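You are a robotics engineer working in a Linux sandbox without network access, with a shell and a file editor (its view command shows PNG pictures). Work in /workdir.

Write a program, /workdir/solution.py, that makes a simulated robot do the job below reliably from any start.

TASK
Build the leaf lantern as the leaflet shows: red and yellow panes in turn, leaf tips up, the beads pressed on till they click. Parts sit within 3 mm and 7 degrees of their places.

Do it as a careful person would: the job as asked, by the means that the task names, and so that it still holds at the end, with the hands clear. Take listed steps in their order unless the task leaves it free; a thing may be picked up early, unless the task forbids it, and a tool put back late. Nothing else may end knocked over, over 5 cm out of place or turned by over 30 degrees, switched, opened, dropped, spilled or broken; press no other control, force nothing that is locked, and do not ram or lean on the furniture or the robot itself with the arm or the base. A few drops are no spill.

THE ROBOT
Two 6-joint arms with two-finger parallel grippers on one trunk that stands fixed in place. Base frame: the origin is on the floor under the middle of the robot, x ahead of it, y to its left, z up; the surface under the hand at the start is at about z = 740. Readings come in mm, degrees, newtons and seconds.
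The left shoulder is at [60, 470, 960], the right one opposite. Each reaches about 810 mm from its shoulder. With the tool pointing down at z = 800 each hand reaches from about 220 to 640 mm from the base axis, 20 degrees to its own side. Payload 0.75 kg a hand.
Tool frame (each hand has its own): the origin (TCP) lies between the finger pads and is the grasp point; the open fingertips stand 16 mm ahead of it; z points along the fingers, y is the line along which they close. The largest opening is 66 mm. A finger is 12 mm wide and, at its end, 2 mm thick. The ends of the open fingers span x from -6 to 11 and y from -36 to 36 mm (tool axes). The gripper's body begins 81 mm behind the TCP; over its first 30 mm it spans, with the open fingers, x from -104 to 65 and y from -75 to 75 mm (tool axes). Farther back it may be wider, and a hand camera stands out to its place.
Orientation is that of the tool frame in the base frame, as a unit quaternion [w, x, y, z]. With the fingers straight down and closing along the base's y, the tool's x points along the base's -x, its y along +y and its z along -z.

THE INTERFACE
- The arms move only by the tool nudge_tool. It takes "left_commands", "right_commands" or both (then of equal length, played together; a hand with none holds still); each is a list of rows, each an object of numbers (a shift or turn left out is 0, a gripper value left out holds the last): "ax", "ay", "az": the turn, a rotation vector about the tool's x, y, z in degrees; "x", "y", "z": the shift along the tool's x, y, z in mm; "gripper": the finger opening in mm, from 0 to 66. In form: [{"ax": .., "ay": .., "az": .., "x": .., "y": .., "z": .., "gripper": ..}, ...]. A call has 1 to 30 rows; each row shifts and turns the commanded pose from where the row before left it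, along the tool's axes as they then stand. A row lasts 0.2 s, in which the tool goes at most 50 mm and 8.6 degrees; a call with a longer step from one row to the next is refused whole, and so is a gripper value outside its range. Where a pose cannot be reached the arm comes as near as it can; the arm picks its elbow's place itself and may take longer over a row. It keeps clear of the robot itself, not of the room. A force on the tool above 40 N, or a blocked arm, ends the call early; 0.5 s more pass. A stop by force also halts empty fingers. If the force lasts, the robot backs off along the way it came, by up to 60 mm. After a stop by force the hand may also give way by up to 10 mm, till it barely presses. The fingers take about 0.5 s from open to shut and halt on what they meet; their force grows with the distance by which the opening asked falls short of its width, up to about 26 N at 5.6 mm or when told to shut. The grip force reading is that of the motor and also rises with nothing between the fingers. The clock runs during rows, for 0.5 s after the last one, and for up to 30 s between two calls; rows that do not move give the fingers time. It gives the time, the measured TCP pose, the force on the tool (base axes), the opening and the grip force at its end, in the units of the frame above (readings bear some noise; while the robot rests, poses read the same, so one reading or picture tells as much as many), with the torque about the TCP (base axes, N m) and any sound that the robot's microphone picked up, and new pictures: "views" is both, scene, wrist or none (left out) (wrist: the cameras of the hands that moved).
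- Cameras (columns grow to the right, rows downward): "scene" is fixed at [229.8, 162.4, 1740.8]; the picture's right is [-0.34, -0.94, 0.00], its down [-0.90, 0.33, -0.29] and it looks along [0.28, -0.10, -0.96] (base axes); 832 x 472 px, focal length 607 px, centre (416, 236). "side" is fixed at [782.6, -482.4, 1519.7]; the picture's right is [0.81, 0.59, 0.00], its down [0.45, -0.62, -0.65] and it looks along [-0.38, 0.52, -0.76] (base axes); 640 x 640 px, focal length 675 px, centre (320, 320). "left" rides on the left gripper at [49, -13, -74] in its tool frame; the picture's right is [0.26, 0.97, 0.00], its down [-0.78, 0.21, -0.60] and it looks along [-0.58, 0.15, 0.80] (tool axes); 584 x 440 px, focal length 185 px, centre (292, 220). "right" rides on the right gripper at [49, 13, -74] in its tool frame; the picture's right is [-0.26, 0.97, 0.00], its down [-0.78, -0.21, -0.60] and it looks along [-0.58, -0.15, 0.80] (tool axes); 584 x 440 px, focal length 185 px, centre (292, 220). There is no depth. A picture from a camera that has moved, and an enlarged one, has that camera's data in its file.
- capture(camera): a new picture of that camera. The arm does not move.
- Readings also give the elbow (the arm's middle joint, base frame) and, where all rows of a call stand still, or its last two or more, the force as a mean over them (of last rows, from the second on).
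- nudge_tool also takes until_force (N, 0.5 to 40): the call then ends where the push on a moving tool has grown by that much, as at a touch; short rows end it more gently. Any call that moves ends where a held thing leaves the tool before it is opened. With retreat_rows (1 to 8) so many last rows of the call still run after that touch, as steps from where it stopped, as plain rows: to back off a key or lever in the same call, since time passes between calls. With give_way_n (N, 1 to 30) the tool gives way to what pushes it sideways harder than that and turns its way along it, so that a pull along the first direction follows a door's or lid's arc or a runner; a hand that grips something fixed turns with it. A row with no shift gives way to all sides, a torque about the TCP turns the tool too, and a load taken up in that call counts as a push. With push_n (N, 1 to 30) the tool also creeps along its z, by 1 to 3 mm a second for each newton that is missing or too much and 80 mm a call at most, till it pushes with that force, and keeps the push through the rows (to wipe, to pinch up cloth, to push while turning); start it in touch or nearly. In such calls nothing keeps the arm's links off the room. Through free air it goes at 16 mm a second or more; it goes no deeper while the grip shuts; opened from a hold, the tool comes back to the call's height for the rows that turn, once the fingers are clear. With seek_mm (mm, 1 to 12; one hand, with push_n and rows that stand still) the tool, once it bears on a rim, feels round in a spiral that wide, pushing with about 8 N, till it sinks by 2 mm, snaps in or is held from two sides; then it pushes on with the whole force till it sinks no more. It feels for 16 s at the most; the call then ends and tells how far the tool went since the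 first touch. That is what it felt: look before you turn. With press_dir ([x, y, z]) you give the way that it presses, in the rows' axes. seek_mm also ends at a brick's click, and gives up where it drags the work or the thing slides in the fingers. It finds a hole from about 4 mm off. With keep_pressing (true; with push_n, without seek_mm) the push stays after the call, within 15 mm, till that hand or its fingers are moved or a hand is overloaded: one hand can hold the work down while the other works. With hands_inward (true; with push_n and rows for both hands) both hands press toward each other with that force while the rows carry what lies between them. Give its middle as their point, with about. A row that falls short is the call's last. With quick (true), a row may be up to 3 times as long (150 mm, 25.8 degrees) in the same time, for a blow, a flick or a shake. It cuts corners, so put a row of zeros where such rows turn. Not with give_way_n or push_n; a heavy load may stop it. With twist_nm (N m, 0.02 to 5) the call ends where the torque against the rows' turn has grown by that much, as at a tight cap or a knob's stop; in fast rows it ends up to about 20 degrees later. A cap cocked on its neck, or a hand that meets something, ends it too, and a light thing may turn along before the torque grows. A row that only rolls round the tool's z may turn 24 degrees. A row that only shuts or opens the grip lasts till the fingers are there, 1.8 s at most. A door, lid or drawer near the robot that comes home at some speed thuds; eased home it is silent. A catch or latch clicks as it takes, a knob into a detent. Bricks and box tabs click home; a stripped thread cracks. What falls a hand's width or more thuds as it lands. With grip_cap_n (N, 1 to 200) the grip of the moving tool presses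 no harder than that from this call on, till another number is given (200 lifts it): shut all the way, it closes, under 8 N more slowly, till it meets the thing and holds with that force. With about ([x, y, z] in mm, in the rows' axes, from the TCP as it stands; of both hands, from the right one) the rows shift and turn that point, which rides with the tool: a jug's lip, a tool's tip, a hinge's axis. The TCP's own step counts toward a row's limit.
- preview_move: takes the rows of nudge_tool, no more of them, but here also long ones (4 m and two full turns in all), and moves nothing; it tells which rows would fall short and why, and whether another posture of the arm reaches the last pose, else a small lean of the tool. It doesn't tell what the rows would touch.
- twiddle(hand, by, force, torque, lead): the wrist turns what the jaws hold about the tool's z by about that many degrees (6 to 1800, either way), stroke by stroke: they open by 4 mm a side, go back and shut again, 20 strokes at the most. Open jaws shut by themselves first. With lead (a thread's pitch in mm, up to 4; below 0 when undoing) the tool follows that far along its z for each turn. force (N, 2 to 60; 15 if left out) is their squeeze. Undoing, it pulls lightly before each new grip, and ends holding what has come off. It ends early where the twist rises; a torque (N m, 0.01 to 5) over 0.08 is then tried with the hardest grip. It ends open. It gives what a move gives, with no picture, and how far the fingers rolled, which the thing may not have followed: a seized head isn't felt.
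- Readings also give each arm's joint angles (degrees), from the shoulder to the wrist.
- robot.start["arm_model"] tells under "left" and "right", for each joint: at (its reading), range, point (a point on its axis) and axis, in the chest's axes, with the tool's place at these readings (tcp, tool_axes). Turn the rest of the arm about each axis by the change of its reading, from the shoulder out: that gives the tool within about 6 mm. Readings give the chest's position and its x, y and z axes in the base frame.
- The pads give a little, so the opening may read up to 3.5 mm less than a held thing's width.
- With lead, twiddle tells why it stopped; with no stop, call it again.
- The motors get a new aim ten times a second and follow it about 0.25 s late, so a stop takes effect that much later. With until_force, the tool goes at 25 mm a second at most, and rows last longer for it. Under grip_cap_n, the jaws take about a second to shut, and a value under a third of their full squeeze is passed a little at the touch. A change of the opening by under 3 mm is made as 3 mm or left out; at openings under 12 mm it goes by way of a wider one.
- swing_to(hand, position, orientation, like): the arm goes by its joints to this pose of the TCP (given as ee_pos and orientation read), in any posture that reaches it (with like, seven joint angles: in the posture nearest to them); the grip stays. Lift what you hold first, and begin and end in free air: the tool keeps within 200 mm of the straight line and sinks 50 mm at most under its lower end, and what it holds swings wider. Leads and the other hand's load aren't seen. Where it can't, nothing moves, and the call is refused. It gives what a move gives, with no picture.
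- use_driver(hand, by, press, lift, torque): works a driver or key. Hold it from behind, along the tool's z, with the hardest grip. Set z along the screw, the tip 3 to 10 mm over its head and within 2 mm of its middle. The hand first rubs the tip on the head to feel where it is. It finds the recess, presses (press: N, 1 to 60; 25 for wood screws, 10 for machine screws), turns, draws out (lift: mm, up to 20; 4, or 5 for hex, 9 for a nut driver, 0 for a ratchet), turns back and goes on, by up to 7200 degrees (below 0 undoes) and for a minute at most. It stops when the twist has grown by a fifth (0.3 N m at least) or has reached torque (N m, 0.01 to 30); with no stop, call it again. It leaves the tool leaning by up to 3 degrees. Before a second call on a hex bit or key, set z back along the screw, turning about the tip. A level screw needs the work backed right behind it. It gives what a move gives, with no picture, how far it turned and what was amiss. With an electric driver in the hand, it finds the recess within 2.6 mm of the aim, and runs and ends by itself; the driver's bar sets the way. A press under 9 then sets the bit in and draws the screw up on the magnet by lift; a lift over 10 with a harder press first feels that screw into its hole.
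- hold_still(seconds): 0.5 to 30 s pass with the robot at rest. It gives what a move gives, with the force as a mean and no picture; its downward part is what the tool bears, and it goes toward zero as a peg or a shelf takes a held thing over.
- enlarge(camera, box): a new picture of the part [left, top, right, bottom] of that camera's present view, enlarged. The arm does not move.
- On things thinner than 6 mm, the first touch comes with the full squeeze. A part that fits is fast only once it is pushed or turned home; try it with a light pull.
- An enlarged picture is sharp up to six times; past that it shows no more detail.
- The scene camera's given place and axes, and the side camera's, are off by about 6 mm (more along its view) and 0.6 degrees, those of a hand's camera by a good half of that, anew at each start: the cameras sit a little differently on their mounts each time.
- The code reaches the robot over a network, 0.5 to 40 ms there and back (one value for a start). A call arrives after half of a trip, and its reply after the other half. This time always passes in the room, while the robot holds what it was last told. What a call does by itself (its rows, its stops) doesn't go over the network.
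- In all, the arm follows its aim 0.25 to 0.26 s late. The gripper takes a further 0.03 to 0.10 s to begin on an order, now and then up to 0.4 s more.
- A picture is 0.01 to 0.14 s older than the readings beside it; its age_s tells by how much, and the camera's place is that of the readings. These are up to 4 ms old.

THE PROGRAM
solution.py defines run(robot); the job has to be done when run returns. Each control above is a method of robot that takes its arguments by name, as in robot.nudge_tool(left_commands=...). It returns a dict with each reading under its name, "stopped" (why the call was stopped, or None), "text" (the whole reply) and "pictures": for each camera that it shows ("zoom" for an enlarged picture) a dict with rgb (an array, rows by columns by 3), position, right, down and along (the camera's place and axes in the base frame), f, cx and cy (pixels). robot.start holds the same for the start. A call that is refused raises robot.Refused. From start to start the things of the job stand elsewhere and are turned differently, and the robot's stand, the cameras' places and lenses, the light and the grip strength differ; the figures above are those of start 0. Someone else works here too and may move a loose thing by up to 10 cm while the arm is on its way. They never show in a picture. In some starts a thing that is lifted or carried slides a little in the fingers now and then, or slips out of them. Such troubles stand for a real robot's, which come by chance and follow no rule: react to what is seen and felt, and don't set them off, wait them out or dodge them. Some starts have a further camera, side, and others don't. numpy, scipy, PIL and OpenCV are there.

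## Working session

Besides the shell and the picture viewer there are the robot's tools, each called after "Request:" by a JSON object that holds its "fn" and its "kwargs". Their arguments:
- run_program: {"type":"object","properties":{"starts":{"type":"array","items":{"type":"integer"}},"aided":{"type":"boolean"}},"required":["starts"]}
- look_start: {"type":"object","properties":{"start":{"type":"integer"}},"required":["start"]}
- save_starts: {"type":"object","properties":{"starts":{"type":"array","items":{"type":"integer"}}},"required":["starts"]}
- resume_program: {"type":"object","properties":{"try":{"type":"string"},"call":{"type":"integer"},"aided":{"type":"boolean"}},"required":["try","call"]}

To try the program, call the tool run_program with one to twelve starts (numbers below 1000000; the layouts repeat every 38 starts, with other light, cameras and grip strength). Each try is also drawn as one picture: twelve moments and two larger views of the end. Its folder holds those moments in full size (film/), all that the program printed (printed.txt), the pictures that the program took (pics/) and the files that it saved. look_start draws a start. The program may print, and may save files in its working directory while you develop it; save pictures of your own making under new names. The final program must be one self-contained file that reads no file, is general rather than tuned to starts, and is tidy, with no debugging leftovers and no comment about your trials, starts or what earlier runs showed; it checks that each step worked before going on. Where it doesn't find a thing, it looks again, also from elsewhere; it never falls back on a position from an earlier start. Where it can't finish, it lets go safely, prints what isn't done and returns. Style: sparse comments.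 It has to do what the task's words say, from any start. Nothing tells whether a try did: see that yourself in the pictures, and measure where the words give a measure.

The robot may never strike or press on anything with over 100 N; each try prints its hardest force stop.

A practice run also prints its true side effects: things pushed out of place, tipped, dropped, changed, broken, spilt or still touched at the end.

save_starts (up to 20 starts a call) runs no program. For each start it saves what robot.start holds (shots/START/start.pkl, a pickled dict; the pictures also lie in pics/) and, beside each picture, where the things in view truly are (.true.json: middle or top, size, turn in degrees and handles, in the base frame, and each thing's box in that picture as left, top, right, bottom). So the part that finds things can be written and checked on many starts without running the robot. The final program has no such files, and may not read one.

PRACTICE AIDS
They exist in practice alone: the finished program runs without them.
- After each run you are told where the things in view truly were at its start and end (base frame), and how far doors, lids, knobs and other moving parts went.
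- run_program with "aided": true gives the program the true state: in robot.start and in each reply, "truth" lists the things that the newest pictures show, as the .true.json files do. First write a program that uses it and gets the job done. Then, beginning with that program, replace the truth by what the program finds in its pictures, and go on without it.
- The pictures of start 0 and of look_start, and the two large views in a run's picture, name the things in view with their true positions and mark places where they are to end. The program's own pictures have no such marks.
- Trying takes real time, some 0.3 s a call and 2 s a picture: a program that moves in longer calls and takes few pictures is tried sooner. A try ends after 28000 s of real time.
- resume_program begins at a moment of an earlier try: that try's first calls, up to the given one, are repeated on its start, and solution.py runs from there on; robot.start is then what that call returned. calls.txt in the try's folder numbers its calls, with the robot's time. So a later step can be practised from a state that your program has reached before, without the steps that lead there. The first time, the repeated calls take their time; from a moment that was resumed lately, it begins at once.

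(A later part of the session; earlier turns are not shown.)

```bash
cd /workdir && cat src/d_shapes.py src/e_sight.py
```

```text
# ---------------------------------------------------------------- shapes

def block(xs, ys, zs):
    return np.array(list(itertools.product(xs, ys, zs)), float)


def lathe(profile, n=20, phase=0.0):
    return np.concatenate([ring(r, z, n, phase) for r, z in profile])


def stack(outline, *levels):
    return np.concatenate([np.c_[outline[:, :2], np.full(len(outline), z)] for z in levels])


def triangle(side, corner, z=0.0):
    """A triangle with cut corners, one of them toward +x; the arguments are distances from its middle."""
    half = (2 * side - corner) / math.sqrt(3)
    return np.concatenate([apply(turn(EZ, a), [[corner, -half, z], [corner, half, z]]) for a in (0, 120, 240)])


def hexagon(flat, corner, z=0.0):
    """A hexagon with blunt corners toward multiples of 60 degrees."""
    half = 2 * flat - math.sqrt(3) * corner
    return np.concatenate([apply(turn(EZ, a), [[corner, -half, z], [corner, half, z]]) for a in range(0, 360, 60)])


class Solid:
    """A convex body. Its colour is one name, or a pair for its level faces and its sides."""

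    def __init__(self, pts, colour=None):
        hull = ConvexHull(pts)
        first, face = np.unique(np.round(hull.equations, 3) + 0.0, axis=0, return_index=True, return_inverse=True)[1:]
        self.planes, self.points, face = hull.equations[first], pts[hull.vertices], face.ravel()
        self.middle = (self.points.min(0) + self.points.max(0)) / 2
        self.radius = np.linalg.norm(self.points - self.middle, axis=1).max()
        level, side = colour if isinstance(colour, tuple) else (colour, colour)
        self.colours = [level if abs(n) > 0.99 else side for n in self.planes[:, 2]]
        self.edges = [(*pts[np.delete(hull.simplices[i], k)], face[i], face[j])
                      for i, around in enumerate(hull.neighbors) for k, j in enumerate(around) if face[i] != face[j]]
        self.facets = pts[hull.simplices]

    def distance(self, pts):
        return (self.planes[:, :3] @ pts.T + self.planes[:, 3:]).max(0)

    def hides(self, eye, pts, grow):
        """Which points the body, grown by so much, hides from eye."""
        rate = (pts - eye) @ self.planes[:, :3].T
        at = (grow - self.planes[:, :3] @ eye - self.planes[:, 3]) / np.where(np.abs(rate) < 1e-9, 1e-9, rate)
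        return np.maximum(np.where(rate < 0, at, 0).max(1), 0) < np.minimum(np.where(rate < 0, 1, at).min(1), 1)

    def skin(self, pitch):
        """Points all over its surface."""
        pts = [self.points]
        for a, b, c in self.facets:
            n = int(max(np.linalg.norm(d) for d in (a - b, b - c, c - a)) / pitch * 1.5) + 1
            i, j = np.nonzero(np.add.outer(np.arange(n + 1), np.arange(n + 1)) <= n)
            pts.append(a + np.outer(i / n, b - a) + np.outer(j / n, c - a))
        pts = np.concatenate(pts)
        free, tree, kept = np.ones(len(pts), bool), cKDTree(pts), []
        for i in np.argsort(-(np.abs(pts @ self.planes[:, :3].T + self.planes[:, 3]) < 0.01).sum(1), kind="stable"):
            if free[i]:
                kept.append(i)
                free[tree.query_ball_point(pts[i], pitch * 0.8)] = False
        return pts[kept]


class Cloud:
    """Surface points, each with the clearance that it needs beyond the margin asked for."""

    def __init__(self, pts, need=0.0):
        self.pts, self.need, self.tree = pts, need, cKDTree(pts)


class Obstacles:
    def __init__(self, solids):
        self.solids = [(solid, inv(T)) for solid, T in solids]
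        self.centres = np.array([apply(T, solid.middle) for solid, T in solids])
        self.radii = np.array([solid.radius for solid, _ in solids])

    def room(self, cloud, T, enough=30.0):
        least, gaps = enough, cloud.tree.query(apply(inv(T), self.centres))[0] - self.radii
        for i in np.argsort(gaps):
            if gaps[i] - 4 > least or least < -3:
                break
            solid, back = self.solids[i]
            least = min(least, (solid.distance(apply(back @ T, cloud.pts)) - cloud.need).min())
        return least


class Kind:
    """A kind of thing: convex bodies, and samples along the outlines of its patches of colour.

    Faces that are seen at a slant whose sine is under gloss mirror their surroundings.
    """

    def __init__(self, name, solids, marks=(), pitch=3.0, skip=None, gloss=0.0, least=1):
        self.name, self.solids, self.gloss = name, solids, gloss
        self.points = np.concatenate([s.points for s in solids])
        self.middle = (self.points.min(0) + self.points.max(0)) / 2
        self.radius = np.linalg.norm(self.points - self.middle, axis=1).max()
        self.cloud = Cloud(np.concatenate([s.skin(8) for s in solids]))
        rows = []

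        def add(a, b, inward, face, beyond, colour, pitch):
            n = max(int(np.linalg.norm(b - a) / pitch) + 1, least)
            for at in a + np.outer((np.arange(n) + 0.5) / n, b - a):
                if not (skip and skip(at)):
                    rows.append((at, unit(b - a), inward, face, beyond, colour))

        for s in solids:
            for a, b, f, g in s.edges:
                face, other = s.planes[f, :3], s.planes[g, :3]
                if s.colours[f]:
                    inward = unit(face * (face @ other) - other)
                    add(a, b, inward, face, other * (s.colours[f] == s.colours[g]), s.colours[f], pitch)
        for loop, face, colour in marks:
            for a, b in zip(loop, np.roll(loop, 1, 0)):
                out = unit(np.cross(b - a, face))
                add(a, b, out * np.sign(out @ (a - loop.mean(0))), face, np.zeros(3), colour, pitch * 0.7)
        if rows:
            self.at, self.along, self.inward, self.face, self.beyond, self.colour = map(np.array, zip(*rows))


PIN_RING, BASE_TOP, RECESS = 62.0, 29.0, 4.0
TENON, POST_TOP, PIN_TOP, ROOF_THICK = 12.0, 102.0, 117.0, 6.0
PANE_WIDE, PANE_HIGH, BEAD_HIGH, TABLE = 54.0, 88.0, 15.8, -9.0
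SPOKES = [turn(EZ, 60 * k) @ shift(PIN_RING) for k in range(6)]


def in_groove(p):
    radius, off = np.hypot(p[0], p[1]), wrap(math.degrees(math.atan2(p[1], p[0])) - 60, 120)
    return radius > 7 and abs(off) < 22 or radius < 7 and abs(p[2] - TENON) < 0.1


BASE = Kind("base", [Solid(stack(hexagon(71.0, 80.6), 0, BASE_TOP), ("wood", None))],
            [(apply(S @ turn(EZ, 180), triangle(4.15, 6.7, BASE_TOP)), EZ, "wood") for S in SPOKES], 6,
            skip=lambda p: p[2] < 1 or np.hypot(p[0], p[1]) > 79.5)
ROOF = Kind("roof", [Solid(stack(hexagon(67.4, 76.8), 0, ROOF_THICK), ("wood", None)),
                     Solid(lathe([(11, 6), (11, 21)]), "brown"),
                     Solid(lathe([(11, 21), (13, 24), (13, 29), (11, 31)]), "brown")],
            [(apply(S, ring(2.9, z, 8)), n, "wood") for S in SPOKES for z, n in ((0, -EZ), (ROOF_THICK, EZ))], 6,
            skip=lambda p: np.hypot(p[0], p[1]) > 75.5 or abs(p[2] - 21) < 0.1)
LIGHT = Kind("tea light", [Solid(lathe([(19, 0), (19, 17)], 24), ("white", None)),
                           Solid(lathe([(3, 17), (5, 25), (0.8, 38)], 8))])
POST = Kind("post", [Solid(lathe([(9.24, TENON), (9.24, POST_TOP)], 6, 30), "brown"),
                     Solid(np.r_[triangle(2.8, 4.55), stack(triangle(4.0, 6.5), 2.5, TENON)], "brown"),
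                     Solid(lathe([(2.5, POST_TOP), (2.5, PIN_TOP - 4), (0.8, PIN_TOP)], 12), "wood")],
            [(apply(turn(EZ, a), [(3.6, -1.85, POST_TOP), (9, -1.85, POST_TOP), (9, 1.85, POST_TOP), (3.6, 1.85, POST_TOP)]),
              EZ, "brown") for a in (60, 180, 300)], skip=in_groove)
PANE = Kind("pane", [Solid(np.r_[block((-0.8, 0.8), (-25.5, 25.5), (0,)),
                                 block((-1.5, 1.5), (-27, 27), (2.5, PANE_HIGH))], "black")],
            [(np.array([[x, -20, 7], [x, 20, 7], [x, 20, 81], [x, -20, 81]]), EX * np.sign(x), "black") for x in (-1.5, 1.5)],
            4, gloss=0.35, least=5)
BEAD = Kind("bead", [Solid(lathe([(6, 0), (7.85, 3), (7.85, 12), (5.45, BEAD_HIGH)], 16), ("any", "rust"))], pitch=2.0)
RACK = Kind("rack", [Solid(block((-28, 28), (-17, 17), (0, 13)))])
STAND = Kind("stand", [Solid(block((-7, 7), (-21, 21), (0, 13)))])
FOREARM = Kind("forearm", [Solid(lathe([(50, -45), (50, 320)], 8))])
TRUNK = [Solid(block((-200, x), (-650, 650), (600, z))) for x, z in ((185, 795), (140, 848))] + [
    Solid(lathe([(75, 800), (75, 1050)], 8) + (60, y, 0)) for y in (-470, 470)]


class Thing:
    """A thing in its pose T. Once fitted it has a slot, and it is fast unless it has yet to click.

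    sunk is how deep it sticks in the lantern short of a slot; sure is whether it is known which way up it is.
    """

    def __init__(self, kind, T, colour=None):
        self.kind, self.T, self.origin, self.colour = kind, T, T, colour
        self.slot, self.fast, self.sunk, self.sure = None, True, 0.0, kind is not BEAD

    @property
    def middle(self):
        return apply(self.T, self.kind.middle)

    @property
    def solids(self):
        return [(solid, self.T) for solid in self.kind.solids]


def jaw(*sections):
    return np.concatenate([block((x0, x1), (y0, y1), (z,)) for x0, x1, y0, y1, z in sections])


class Hand:
    """The gripper's bodies in the tool's frame."""

    TIP, WAIST, HEEL = (-2.7, 7, 0, 2, 16), (-21, 18.5, 1, 21, -32), (-29, 29, 2, 27, -46)
    FINGER = Solid(jaw(TIP, HEEL, (-24, 24, 2, 27, -72)))
    FINGER_SEEN = [Solid(jaw(TIP, WAIST)), Solid(jaw(WAIST, HEEL, (-29, 29, 2, 27, -56), (-22, 22, 2, 27, -72)))]
    FINGER_SKIN = FINGER.skin(5)

    def __init__(self, side):
        y = -14 if side == "left" else 14
        self.body = [Solid(b) for b in (
            block((-23, 23), (-76, 76), (-100, -72)), block((-38, 30), (-28, 28), (-135, -78)),
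            np.array([(x, w, z) for w in (-24, 24) for x, z in ((-36, -112), (-62, -106), (-98, -90), (-108, -94),
                                                                (-119, -122), (-80, -141), (-36, -134))], float),
            lathe([(42, -135), (45, -225)], 8),
            np.r_[block((22,), (y - 4, y + 4), (-86, -78)), block((44, 64), (y - 12, y + 12), (-91, -72)), [[57, y, -68]]])]
        self.body_skin, self.clouds = np.concatenate([s.skin(11) for s in self.body]), {}

    @staticmethod
    def sides(opening):
        return [frame(np.diag([1.0, s, 1]), (0, s * opening / 2, 0)) for s in (-1, 1)]

    def cloud(self, openings):
        """The hand's skin at one opening, or at all between two."""
        least, most = key = round(np.min(openings)), round(np.max(openings))
        if key not in self.clouds:
            sides = [S for opening in np.linspace(least, most, math.ceil((most - least) / 25) + 1) for S in self.sides(opening)]
            pts = np.concatenate([apply(S, self.FINGER_SKIN) for S in sides] + [self.body_skin])
            self.clouds[key] = Cloud(pts, np.clip(-pts[:, 2] / 20, 0, 4))
        return self.clouds[key]

    def solids(self, T, opening):
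        return [(self.FINGER, T @ S) for S in self.sides(opening)] + [(s, T) for s in self.body]

    def seen_solids(self, T, opening):
        return [(s, T @ S) for S in self.sides(opening) for s in self.FINGER_SEEN] + [(self.body[0], T)]


# ---------------------------------------------------------------- sight

Fit = collections.namedtuple("Fit", "T cov share count")
SCATTER = np.random.default_rng(0).normal(size=(1500, 6))


def doubt(shifts, turns, R=np.eye(3)):
    """The covariance of a pose from its spreads, in mm and degrees, along the axes R."""
    root = np.kron(np.eye(2), R[:3, :3]) * np.r_[shifts, np.array(turns) * RAD]
    return root @ root.T + np.diag([1e-4] * 3 + [1e-8] * 3)


def hidden(eye, pts, solids, grow):
    out = np.zeros(len(pts), bool)
    rays = unit(pts - eye)
    for solid, T in solids:
        to = apply(T, solid.middle) - eye
        near = np.nonzero((to @ to - (rays @ to) ** 2 < (solid.radius + 1) ** 2) & ~out)[0]
        if len(near):
            out[near] = solid.hides(apply(inv(T), eye), apply(inv(T), pts[near]), grow)
    return out


def outline(view, things, blockers):
    """Points on the things' edges that the view shows: places, normals in the picture, and inner colours."""
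    eye, parts = view.T[:3, 3], []
    for thing in things:
        kind, sight = thing.kind, unit(apply(inv(thing.T), eye) - thing.kind.at)
        facing = (kind.face * sight).sum(1)
        rows = (facing > 0) & ((kind.beyond * sight).sum(1) <= kind.gloss * (facing > kind.gloss))
        colour = np.where(facing > kind.gloss, kind.colour, "any")
        at = apply(thing.T, kind.at)
        rows = np.nonzero(rows & view.shows(view.project(at)))[0]
        others = blockers + [s for t in things if t is not thing for s in t.solids]
        rows = rows[~hidden(eye, at[rows], thing.solids, -0.3) & ~hidden(eye, at[rows], others, 0.8)]
        R = thing.T[:3, :3].T
        parts.append((at[rows], kind.along[rows] @ R, kind.inward[rows] @ R, colour[rows]))
    at, along, inward, colour = map(np.concatenate, zip(*parts))
    px = view.project(at)
    normal = unit((view.project(at + along * 0.1) - px) @ [[0, 1], [-1, 0]] + 1e-12)
    normal *= np.where(((view.project(at + inward * 0.1) - px) * normal).sum(1) > 0, -1, 1)[:, None]
    return at, normal, colour


def crossings(view, px, normal, colour, reach):
    """Along each normal, the likeliest places where its colour ends, and how likely they are."""
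    steps = np.arange(-reach - 3, reach + 4)
    rgb = view.colours(px[:, None] + steps[:, None] * normal[:, None])
    member = np.zeros(rgb.shape[:2])
    for name in set(colour):
        member[colour == name] = view.tint(name, rgb[colour == name])
    rgb = rgb.astype(np.float32)
    slope = np.linalg.norm(rgb[:, 2:] - rgb[:, :-2], axis=2)[:, 1:-1]
    before, here, after = slope[:, :-2], slope[:, 1:-1], slope[:, 2:]
    inner = np.maximum.reduce([member[:, :-6], member[:, 1:-5], member[:, 2:-4]])
    outer = np.minimum(member[:, 6:], member[:, 5:-1])
    contrast = here / (rgb[:, 3:-3].mean(2) + 30)
    worth = (here >= before) * (here > after) * soft(contrast, 0.04, 0.2) * inner * (1 - 0.7 * outer)
    place = steps[3:-3] + np.clip((after - before) / (4 * here - 2 * before - 2 * after + 1e-6), -1, 1)
    best = np.argsort(-worth * (1 - 0.4 * np.abs(steps[3:-3]) / reach), 1)[:, :4]
    return np.take_along_axis(place, best, 1), np.take_along_axis(worth, best, 1)


def evidence(views, things, blockers, centre, search):
    """For each edge point: its shift by a change of pose, the crossings near it, and their noise, in pixels."""
    parts = []
    for view in views:
        at, normal, colour = outline(view, things, blockers)
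        if len(at):
            p = view.local(at)
            grad = np.c_[normal, -(normal * p[:, :2]).sum(1) / p[:, 2]] * view.f / p[:, 2:] @ view.T[:3, :3].T
            J = np.c_[grad, np.cross(at - centre, grad)]
            noise = np.hypot(0.45, 0.18 * np.linalg.norm(grad, axis=1))
            reach = int(min(np.max(2.5 * np.sqrt(((J @ search) * J).sum(1)) + 3 * noise) + 2, 90))
            parts.append((J, *crossings(view, view.project(at), normal, colour, reach), noise))
    return [np.concatenate(p) for p in zip(*parts)]


def fit(things, views, blockers, F, prior, rounds=3):
    """Move the things as one with the frame F, to where their outlines lie on the pictures' edges."""
    T, search, hold = F, prior, np.linalg.inv(prior)
    for n in range(rounds):
        moved = [Thing(t.kind, T @ inv(F) @ t.T) for t in things]
        found = evidence(views, moved, blockers, T[:3, 3], search)
        if not found or len(found[0]) < 8:
            return Fit(F, prior, 0.0, 0)
        J, place, worth, noise = found
        spread, gone = np.sqrt(((J @ search) * J).sum(1)), gap(F, T)
        step, rows, fineness = np.zeros(7), np.arange(len(J)), 0.3
        if np.median(spread / noise) > 3:
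            some = rows[::1 + len(rows) // 160]
            for scale, fineness in ((1.2, 0.3), (0.35, 0.12)):
                trials = step[:6] + scale * SCATTER @ np.linalg.cholesky(search).T
                e = (place[some] - (trials @ J[some].T)[..., None]) / np.hypot(fineness * spread, 2 * noise)[some, None]
                score = (worth[some] / (1 + e * e)).max(2).mean(1)
                step[:6] = trials[np.argmax(score - 0.004 * (((trials + gone) @ hold) * (trials + gone)).sum(1))]
        # The seventh unknown is how much larger than life blur and glare make things look.
        A = np.c_[J, np.ones(len(J))]
        for share in np.array([1, 1, 0.6, 0.6, 0.3, 0.3, 0, 0, 0]) * fineness:
            width = np.hypot(share * spread, 2 * noise)
            e = place - (A @ step)[:, None]
            weight = worth / (1 + (e / width[:, None]) ** 2) ** 2
            e, weight = e[rows, weight.argmax(1)], weight.max(1)
            w = weight / width ** 2
            H = (A.T * w) @ A + block_diag(hold, 4)
            step += np.linalg.solve(H, (A.T * w) @ e - np.r_[hold @ (gone + step[:6]), 4 * step[6]])
        T, cov = nudged(T, step[:6]), np.linalg.inv(H)[:6, :6]
        search = cov + prior * 0.03 / (n + 1) ** 2
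    return Fit(T, cov, float(np.minimum(weight * 2, 1).mean()), len(J))


def mosaic(views, colour, z, xs, ys, known=()):
    """How much each place of a level has a colour, over the views that show it, and how well it is seen."""
    pts = np.stack([*np.meshgrid(xs, ys, indexing="ij"), np.full((len(xs), len(ys)), float(z))], -1)
    total, seen = np.zeros(pts.shape[:2]), np.zeros(pts.shape[:2])
    for view in views:
        px, covered = view.project(pts), np.zeros(view.size[::-1], np.uint8)
        for solid, T in known:
            corners = apply(T, solid.points)
            if view.local(corners)[:, 2].min() > 5:
                cv2.fillConvexPoly(covered, cv2.convexHull(view.project(corners).round().astype(np.int32)), 1)
        cell = np.clip(px, 0, view.size - 1).astype(int)
        free = view.shows(px) & (cv2.dilate(covered, np.ones((3, 3), np.uint8))[cell[..., 1], cell[..., 0]] == 0)
        weight = free * np.minimum(1, 220 / np.linalg.norm(pts - view.T[:3, 3], axis=-1)) ** 3
        total += weight * view.tint(colour, view.colours(px))
        seen += weight
    return total / (seen + 0.05), seen


def peaks(score, xs, ys, apart, floor, most):
    score, found = score.copy(), []
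    while score.max() > floor and len(found) < most:
        i, j = np.unravel_index(score.argmax(), score.shape)
        found.append((xs[i], ys[j], score[i, j]))
        score[np.hypot(*np.meshgrid(xs - xs[i], ys - ys[j], indexing="ij")) < apart] = 0
    return found
```

```bash
cd /workdir && cat src/f_bench.py src/a_geom.py lib.py build.py sub.py
```

```text
# ---------------------------------------------------------------- the bench

# A way for a thing to rest. Its cues are colours (None for a pane's own) at heights, each with a radius;
# good is the share of its outline that has to show.
Posture = collections.namedtuple("Posture", "pose cues yaws good", defaults=[0.42])
ON_SIDE, OVER = turn(EY, -90), turn(EY, 180)
ALL_ROUND, SIXTH = range(0, 360, 30), range(0, 60, 15)
POSTURES = {
    BASE: [Posture(np.eye(4), [("wood", BASE_TOP, 35)], SIXTH)],
    POST: [Posture(shift(z=1), [("brown", z, 3) for z in (30, 55, 80, 100)], (0, 30))],
    ROOF: [Posture(np.eye(4), [("brown", 17, 6), ("brown", 29, 6), ("wood", ROOF_THICK, 25)], SIXTH)],
    LIGHT: [Posture(np.eye(4), [("white", 17, 9)], [0])],
    PANE: [Posture(np.eye(4), [(None, z, 3) for z in (40, 50, 75)], range(0, 180, 30))],
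    BEAD: [Posture(np.eye(4), [("orange", 6, 4)], [0], 0.33)],
}


def nearest_views(views, point, most=6):
    views = [v for v in views if v.shows(v.project(point))]
    return sorted(views, key=lambda v: np.linalg.norm(v.T[:3, 3] - point) / v.f)[:most]


def groove_heading(views, post):
    """A standing post's heading, from the three notches in its top."""
    pts, total = post.T[:3, 3] + ring(6, POST_TOP, 72), np.zeros(72)
    for view in nearest_views(views, pts.mean(0), 8):
        px, eye = view.project(pts), view.T[:3, 3]
        shown = view.shows(px) & ~hidden(eye, pts, post.solids[2:], 0.7)
        if shown.mean() > 0.6:
            tone = tones(view.colours(px[None])[0])
            odd = np.minimum(np.linalg.norm(tone - np.median(tone[shown], 0), axis=1), 0.6)
            total += shown * (odd - odd[shown].mean()) * (view.f / np.linalg.norm(eye - pts[0])) ** 2
    return np.angle(total @ np.exp(15j * RAD * np.arange(72))) / 3 / RAD - 60


def hollowness(views, bead, height, outward):
    """How much darker the middle of a bead's end is than its rim, by each view that faces it, and how squarely."""
    for view in views:
        pts = apply(bead.T, np.r_[ring(1.2, height, 12), ring(4.3, height, 12)])
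        facing = outward * bead.T[:3, 2] @ unit(view.T[:3, 3] - pts.mean(0))
        if facing > 0.25 and view.shows(view.project(pts)).all():
            light = tones(view.colours(view.project(pts)[None])[0])[:, 2]
            yield np.median(light[12:]) - np.median(light[:12]), facing


class Bench:
    """What is known of the mat and the things on it."""

    def __init__(self, views, trunk):
        xs, ys = np.arange(150, 800, 3.0), np.arange(-700, 800, 3.0)
        labels, count = ndimage.label(ndimage.binary_opening(mosaic(views, "green", 0, xs, ys)[0] > 0.5))
        if not count:
            raise Trouble("the mat was not found")
        i, j = np.nonzero(labels == np.argmax(np.bincount(labels[labels > 0])))
        self.low, self.high = np.array([xs[i.min()], ys[j.min()]]), np.array([xs[i.max()], ys[j.max()]])
        (x0, y0), (x1, y1) = self.low - 2, self.high + 2
        leaflet = np.r_[block((x1 + 10, x1 + 300), (y0, y1), (TABLE,)), block((x1 + 165, x1 + 300), (y0, y1), (270,))]
        self.fixed = trunk + [(Solid(pts), np.eye(4)) for pts in (
            block((x0, x1), (y0, y1), (-60, 0)), block((-400, 900), (-900, 900), (-200, TABLE)), leaflet,
            block((x0, x1 + 100), (y1 + 45, y1 + 700), (TABLE, 40)))]
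        self.things = []

    def grounds(self, xy, unsure=0.0):
        """The levels on which a thing may stand there."""
        inside = min((xy[:2] - self.low).min(), (self.high - xy[:2]).min()) + 1
        return [z for z, possible in ((0.0, inside >= -unsure), (TABLE, inside < unsure)) if possible]

    def spread(self, shares):
        """Two points across the mat at each of these shares of its length."""
        return [np.r_[self.low + (self.high - self.low) * (u, v), 30] for v in shares for u in (0.25, 0.75)]

    def all(self, kind, colour=None):
        return [t for t in self.things if t.kind is kind and colour in (None, t.colour)]

    def solids(self, *but):
        return [s for t in self.things if t not in but for s in t.solids]

    def refit(self, thing, views, shifts, turns, blockers=()):
        middle = shift(*thing.middle)
        found = fit([thing], views, self.solids(thing) + list(blockers), middle, doubt(shifts, turns))
        return found._replace(T=found.T @ inv(middle) @ thing.T)

    def pose_bead(self, bead, views):
        """Fit a bead that may stand either way up or lie; its hole tells its foot. Also how clear that is."""
        centred = shift(z=-BEAD_HIGH / 2)
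        bead.T = self.refit(bead, views, (4, 4, 4), (0, 0, 0)).T
        middle = shift(*bead.middle)
        fits = []
        for R in [np.eye(4), OVER] + [turn(EZ, yaw) @ ON_SIDE for yaw in ALL_ROUND]:
            bead.T = middle @ R @ centred
            fits.append(self.refit(bead, views, (1, 1, 1), (9, 9, 9)))
        bead.T = max(fits, key=lambda f: f.share).T
        votes = [outward * facing * (0.35 - min(darker, 0.7)) for height, outward in ((0, -1), (BEAD_HIGH, 1))
                 for darker, facing in hollowness(views, bead, height, outward)]
        if sum(votes) < 0:
            bead.T = bead.T @ inv(centred) @ OVER @ centred
        found = self.refit(bead, views, (1, 1, 1), (6, 6, 6))
        bead.T = found.T
        axis = found.T[:3, 2]
        steady = EZ * np.sign(axis[2]) if abs(axis[2]) > 0.98 else unit(axis * (1, 1, 0)) if abs(axis[2]) < 0.15 else axis
        middle = bead.middle
        level = min(self.grounds(middle, 8), key=lambda z: abs(z + BEAD_HIGH / 2 - middle[2]))
        if abs(level + BEAD_HIGH / 2 - middle[2]) < 2.5:
            middle[2] = level + BEAD_HIGH / 2
        bead.T = shift(*middle) @ frame(rot(np.cross(axis, steady)) @ found.T[:3, :3]) @ centred
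        return found.share, abs(sum(votes))

    def find(self, views, kind, wanted, colour=None):
        """Things of a kind, not known yet, that the views show."""
        xs, ys = (np.arange(a - 80, b + 80, 2.0) for a, b in zip(self.low, self.high))
        region = np.outer((xs > self.low[0] - 50) & (xs < self.high[0] + 15), (ys > self.low[1] - 60) & (ys < self.high[1] + 45))
        found = []
        for posture in POSTURES[kind]:
            score = np.prod([ndimage.gaussian_filter(mosaic(views, name or colour, z, xs, ys, self.solids())[0], radius / 2)
                             for name, z, radius in posture.cues], 0) ** (1 / len(posture.cues))
            size = posture.cues[0][2]
            score = (score - ndimage.gaussian_filter(score, size * 2)) * region
            for x, y, value in peaks(score, xs, ys, 10 + size, 0.12, 2 * wanted + 5):
                if len(found) == wanted:
                    break
                tries = [Thing(kind, upright((x, y, z), yaw) @ posture.pose, colour)
                         for yaw in posture.yaws for z in self.grounds(np.array([x, y]), 12)]
                near = nearest_views(views, tries[0].middle)
                spread, tilt = 2 + size / 3, 1.5 * (kind is PANE)
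                best = max((self.refit(t, near, (spread, spread, 0), (tilt, tilt, 10 * (len(posture.yaws) > 1))) for t in tries),
                           key=lambda f: f.share)
                thing = Thing(kind, best.T, colour)
                if kind is POST and lean(thing.T) < 10:
                    thing.T = upright(thing.T[:3, 3], groove_heading(views, thing))
                    thing.T = self.refit(thing, near, (0.5, 0.5, 0), (0, 0, 7)).T
                P('   cand',kind.name,x,y,round(value,2),best.T[:3,3],round(heading(thing.T)),round(best.share,2),best.count)  # dev
                if best.share > posture.good and not any(np.linalg.norm(t.middle - thing.middle) < 13 for t in self.things):
                    found.append(thing)
                    self.things.append(thing)
        return found

    def add_holders(self):
        """The racks and stands under the posts and panes. The racks' sockets lie alike, and square to their row."""
        posts = self.all(POST)
        common = np.angle(sum(np.exp(3j * RAD * heading(post.T)) for post in posts)) / 3 / RAD
        for post in posts:
            to = min((p.middle - post.middle for p in posts if p is not post), key=np.linalg.norm, default=EY)
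            row, own = math.degrees(math.atan2(to[1], to[0])), heading(post.T)
            own = common if abs(wrap(own - common, 120)) < 40 else own
            post.T = post.origin = upright(post.T[:3, 3], own - wrap(own - row, 30))
            self.things.append(Thing(RACK, upright(post.T[:3, 3], row)))
        self.things += [Thing(STAND, pane.T) for pane in self.all(PANE)]
import collections
import copy
import functools
import heapq
import itertools
import math

import cv2
import numpy as np
from scipy import ndimage
from scipy.linalg import block_diag
from scipy.spatial import ConvexHull, cKDTree
from scipy.spatial.transform import Rotation

cv2.setNumThreads(1)
RAD = math.pi / 180
EX, EY, EZ = np.eye(3)


# ---------------------------------------------------------------- geometry

def unit(v):
    v = np.asarray(v, float)
    return v / np.linalg.norm(v, axis=-1, keepdims=True)


def rot(vec):
    return cv2.Rodrigues(np.asarray(vec, float).reshape(3, 1))[0]


def rotvec(R):
    return Rotation.from_matrix(R[:3, :3]).as_rotvec()


def frame(R=None, p=(0, 0, 0)):
    T = np.eye(4)
    if R is not None:
        T[:3, :3] = R
    T[:3, 3] = p
    return T


def shift(x=0.0, y=0.0, z=0.0):
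    return frame(None, (x, y, z))


def turn(axis, degrees):
    return frame(rot(np.asarray(axis, float) * degrees * RAD))


def raised(T, dz):
    return shift(z=dz) @ T


def inv(T):
    R = T[:3, :3].T
    return frame(R, -R @ T[:3, 3])


def apply(T, pts):
    return np.asarray(pts, float) @ T[:3, :3].T + T[:3, 3]


def nudged(T, d):
    """T shifted by d[:3] and turned by d[3:] about its own origin, in outer axes."""
    return frame(rot(d[3:]) @ T[:3, :3], T[:3, 3] + d[:3])


def gap(A, B):
    """The d for which nudged(A, d) is B."""
    return np.r_[B[:3, 3] - A[:3, 3], rotvec(B[:3, :3] @ A[:3, :3].T)]


def heading(T):
    return math.degrees(math.atan2(T[1, 0], T[0, 0]))


def lean(T):
    return math.degrees(math.acos(min(1.0, max(-1.0, T[2, 2]))))


def wrap(a, period=360.0):
    return (a + period / 2) % period - period / 2


def upright(p, yaw=0.0):
    return shift(*p) @ turn(EZ, yaw)


def ring(radius, z=0.0, n=6, phase=0.0):
    a = (phase + np.arange(n) * 360.0 / n) * RAD
    return np.c_[radius * np.cos(a), radius * np.sin(a), np.full(n, float(z))]
import glob as _g, pickle, time, sys
for _f in sorted(_g.glob('/workdir/src/[a-y]_*.py')): exec(compile(open(_f).read(),_f,'exec'))
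np.set_printoptions(precision=2, suppress=True, linewidth=190)
import json
from PIL import Image
def loadpic(path):
    d=json.load(open(path[:-4]+'.json')); d['rgb']=np.array(Image.open(path).convert('RGB')); return d

import os
TIMES={}
class Counted:
    """dev wrapper: counts calls, keeps last truth"""
    def __init__(s,robot,n=0):
        s._r=robot; s.n=n; s.start=robot.start; s.Refused=robot.Refused; s.truth={}
    def __getattr__(s,k):
        f=getattr(s._r,k)
        def g(**kw):
            s.n+=1
            t=time.time(); r=f(**kw); x=TIMES.setdefault(k[:3],[0,0]); x[0]+=1; x[1]+=time.time()-t
            if isinstance(r,dict) and r.get('truth'): s.last_truth=r['truth']
            return r
        return g
_out=None
def P(*a):
    global _out
    if _out is None: _out=open('log.txt','w')
    print(*a,file=_out,flush=True)
DEG=np.r_[1,1,1,RAD,RAD,RAD]
import io
class _Pk(pickle.Pickler):
    def persistent_id(s,o):
        if isinstance(o,Counted): return 'robot'
        if isinstance(o,Kind): return 'K'+o.name
        if isinstance(o,Hand): return 'H'+('left' if o.body[-1].middle[1]<0 else 'right')
    def reducer_override(s,o):
        if isinstance(o,type) and o.__name__ in globals() and globals()[o.__name__] is o: return _cls,(o.__name__,)
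        return NotImplemented
def _cls(n): return globals()[n]
_n=[0]
def SHOW(name,views,things,blockers):
    v=views[-1]; _n[0]+=1; os.makedirs('show',exist_ok=True); fn='show/%03d_%s_%s'%(_n[0],name,things[-1].kind.name[:4])
    cv2.imwrite(fn+'.jpg',overlay(v,things,blockers)[...,::-1],[1,92]); print('    #%d'%_n[0],file=_out)
    if KEEP: pickle.dump(([dict(rgb=cv2.imencode('.png',w.rgb)[1],**{k:x for k,x in w.__dict__.items() if k not in('rgb','smooth')}) for w in views],[(t.kind.name,t.T) for t in things],[(s.points,T) for s,T in blockers]),open(fn+'.pkl','wb'))
KEEP=True
MOVES=[]
def loadshow(fn):
    V,TH,BL=pickle.load(open(fn,'rb')); out=[]
    for d in V:
        v=View.__new__(View); v.__dict__.update(d); v.rgb=cv2.imdecode(d['rgb'],1); v.smooth=cv2.GaussianBlur(v.rgb,(0,0),0.7); out.append(v)
    K={k.name:k for k in (BASE,POST,ROOF,LIGHT,PANE,BEAD)}
    return out,[Thing(K[n],T) for n,T in TH],[(Solid(p),T) for p,T in BL]
def ODD(r):
    o=[l for l in r['text'].split('\n') if l.strip() and not l.startswith(('t:','left_','right_','chest','left joints','right joints','truth'))]
    if o or r['stopped']: P('  !!',r['stopped'],' | '.join(o)[:300])
def checkpoint(robot,state,name=''):
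    with open('ck_%04d.pkl'%robot.n,'wb') as f: _Pk(f).dump(state)
    pickle.dump(MOVES,open('moves.pkl','wb')); P('checkpoint',robot.n,name,'cpu',round(time.process_time()),{k:(v[0],round(v[1]/v[0],2)) for k,v in TIMES.items()})
def restore(robot,path):
    class U(pickle.Unpickler):
        def persistent_load(s,pid): return robot if pid=='robot' else _H[pid[1:]] if pid[0]=='H' else {k.name:k for k in (BASE,POST,ROOF,LIGHT,PANE,BEAD,RACK,STAND)}[pid[1:]]
    return U(open(path,'rb')).load()
def box(c,s): return np.array(list(itertools.product(*[(c[i]-s[i],c[i]+s[i]) for i in range(3)])))
def aim(a,eye,target,prefer=None):
    """dev: tool pose whose camera at eye looks roughly at target"""
    best=None
    z0=unit(np.array(target,float)-eye)
    for dx in (0,-15,15,-30,30):
      for roll in range(0,360,10):
        x=unit(np.cross(z0,EZ) if abs(z0[2])<0.95 else np.cross(z0,EX)); C=frame(np.c_[x,np.cross(z0,x),z0],eye)@turn(EZ,roll)@turn(EX,dx)
        T=C@inv(a.cal.lens()); q=a.reachable(T)
        if q is None: continue
        low=apply(T,np.r_[box((0,0,-40),(15,45,56)),box((-20,0,-110),(85,75,30))])[:,2].min()
        c=abs(dx)*0.02+abs(q[3])+abs(q[5])*0.5+max(0,30-low)*0.2+(prefer(T) if prefer else 0)
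        if best is None or c<best[0]: best=c,T,low
    return best[1]
def loadviews(run):
    out=[]
    for d in pickle.load(open(run+'/views.pkl','rb')):
        v=View.__new__(View); v.__dict__.update(d); out.append(v)
        if not hasattr(v,'smooth'):
            v.free=True; v.smooth=cv2.GaussianBlur(v.rgb,(0,0),0.7); v.balance(np.array([0,0,4.6])); v.mask(_H[v.side].seen_solids(v.tool,v.width))
    return out
def rectify(v,T,xr,yr,S,grid=None,gamma=1.0):
    """dev: picture of the plane z=0 of frame T; x to the right, y up"""
    a,b=np.meshgrid(np.arange(xr[0],xr[1],1/S),np.arange(yr[1],yr[0],-1/S))
    px=v.project(apply(T,np.stack([a,b,0*a],-1))).astype(np.float32)
    im=cv2.remap((255*(v.rgb/255.)**gamma).astype(np.uint8),px[...,0],px[...,1],cv2.INTER_CUBIC)
    if grid:
        o=im.copy()
        for k in np.arange(math.ceil(xr[0]/grid)*grid,xr[1],grid):
            u=int(round((k-xr[0])*S)); cv2.line(o,(u,0),(u,9999),(0,255,255) if k else (255,0,0),1); cv2.putText(im,'%g'%k,(u,12),0,0.38,(255,0,255)); cv2.putText(o,'%g'%k,(u,12),0,0.38,(255,0,255))
        for k in np.arange(math.ceil(yr[0]/grid)*grid,yr[1],grid):
            u=int(round((yr[1]-k)*S)); cv2.line(o,(0,u),(9999,u),(0,255,255) if k else (255,0,0),1); cv2.putText(im,'%g'%k,(0,u),0,0.38,(255,0,255)); cv2.putText(o,'%g'%k,(0,u),0,0.38,(255,0,255))
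        im=cv2.addWeighted(im,0.55,o,0.45,0)
    return im
def side_of(v,T):
    """dev: frame whose xy plane holds T's z axis (as y) and faces the camera"""
    eye=apply(inv(T),v.T[:3,3]); n=unit(np.array([eye[0],eye[1],0])); return T@frame(np.c_[np.cross(EZ,n),EZ,n])
def odd(a): return [l for l in a.heard.split('\n') if not l.startswith(('t:','left_','right_','chest','left joints','right joints')) and 'chest axes' not in l]
_H={k:Hand(k) for k in ('left','right')}
def overlay(v,things,blockers=(),S=1,crop=None):
    """dev: outline points drawn on the picture"""
    im=cv2.resize(v.rgb,None,fx=S,fy=S,interpolation=cv2.INTER_CUBIC)
    at,n,c=outline(v,things,list(blockers)); px=(v.project(at)+0.5)*S-0.5
    for p in px: cv2.circle(im,tuple((p*16).astype(int).tolist()),12,(0,255,255),-1,cv2.LINE_AA,4)
    if crop is not None and len(px):
        lo=np.maximum(px.min(0)-crop,0).astype(int); hi=(px.max(0)+crop).astype(int); im=im[lo[1]:hi[1],lo[0]:hi[0]]
    return np.ascontiguousarray(im)
_TB={}
def TR(robot,tag=''):
    """dev: true state of the parts in the lantern, relative to the base"""
    t=getattr(robot,'__dict__',{}).get('last_truth') or []
    for x in t:
        if x['name']=='lantern base': _TB['b']=x
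    if 'b' not in _TB: return
    b=_TB['b']; c=np.array(b['centre']); out=['base %d,%d/%d/%d'%(*c[:2],b['yaw'],b['tilt'])]
    for x in t:
        d=np.array(x['centre'])-c; r=np.hypot(*d[:2]); a=math.degrees(math.atan2(d[1],d[0]))
        if r<90 and x is not b and 'light' not in x['name']:
            out.append('%s@%d r%d z%d t%d'%(x['name'].split()[-1][:2],round(a)%360,round(r),x['foot_top_z'][0]-749,x['tilt']))
    P('   T',tag,' | '.join(sorted(out)))
import glob,sys,re,shutil,os
mode=sys.argv[1] if len(sys.argv)>1 else ''
if mode in('dev','resume'):
    s="import sys; sys.path.insert(0,'/workdir')\nfrom lib import *\n"+open('src/z_main.py').read()
    if mode=='resume':
        s=s.replace('Counted(robot)','Counted(robot,%d)'%int(sys.argv[3])).replace('Job(robot)',"restore(robot,'/workdir/runs/%s/ck_%04d.pkl')"%(sys.argv[2],int(sys.argv[3]))).replace('job.survey()',sys.argv[4] if len(sys.argv)>4 else 'pass')
    s=s.replace('def run(robot):','def run0(robot):')+"""
def run(robot):
    import traceback
    try: run0(robot)
    except Exception: P(traceback.format_exc()); print('CRASH',traceback.format_exc()[-300:])
"""
else:
    s=''.join(l for f in sorted(glob.glob('src/[a-z]_*.py')) for l in open(f) if not l.rstrip().endswith('# dev'))
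open('solution.py','w').write(s); compile(s,'solution.py','exec'); print(len(s.splitlines()),'lines')
def sub(f,a,b,n=1):
    p='/workdir/src/'+f; s=open(p).read(); assert s.count(a)==n,(f,s.count(a),a); open(p,'w').write(s.replace(a,b))
def between(f,a,b,new):
    """replace from the start of a up to (not including) b"""
    p='/workdir/src/'+f; s=open(p).read(); assert s.count(a)==1,(f,s.count(a),a); i=s.index(a); j=s.index(b,i) if b else len(s); open(p,'w').write(s[:i]+new+s[j:])
```

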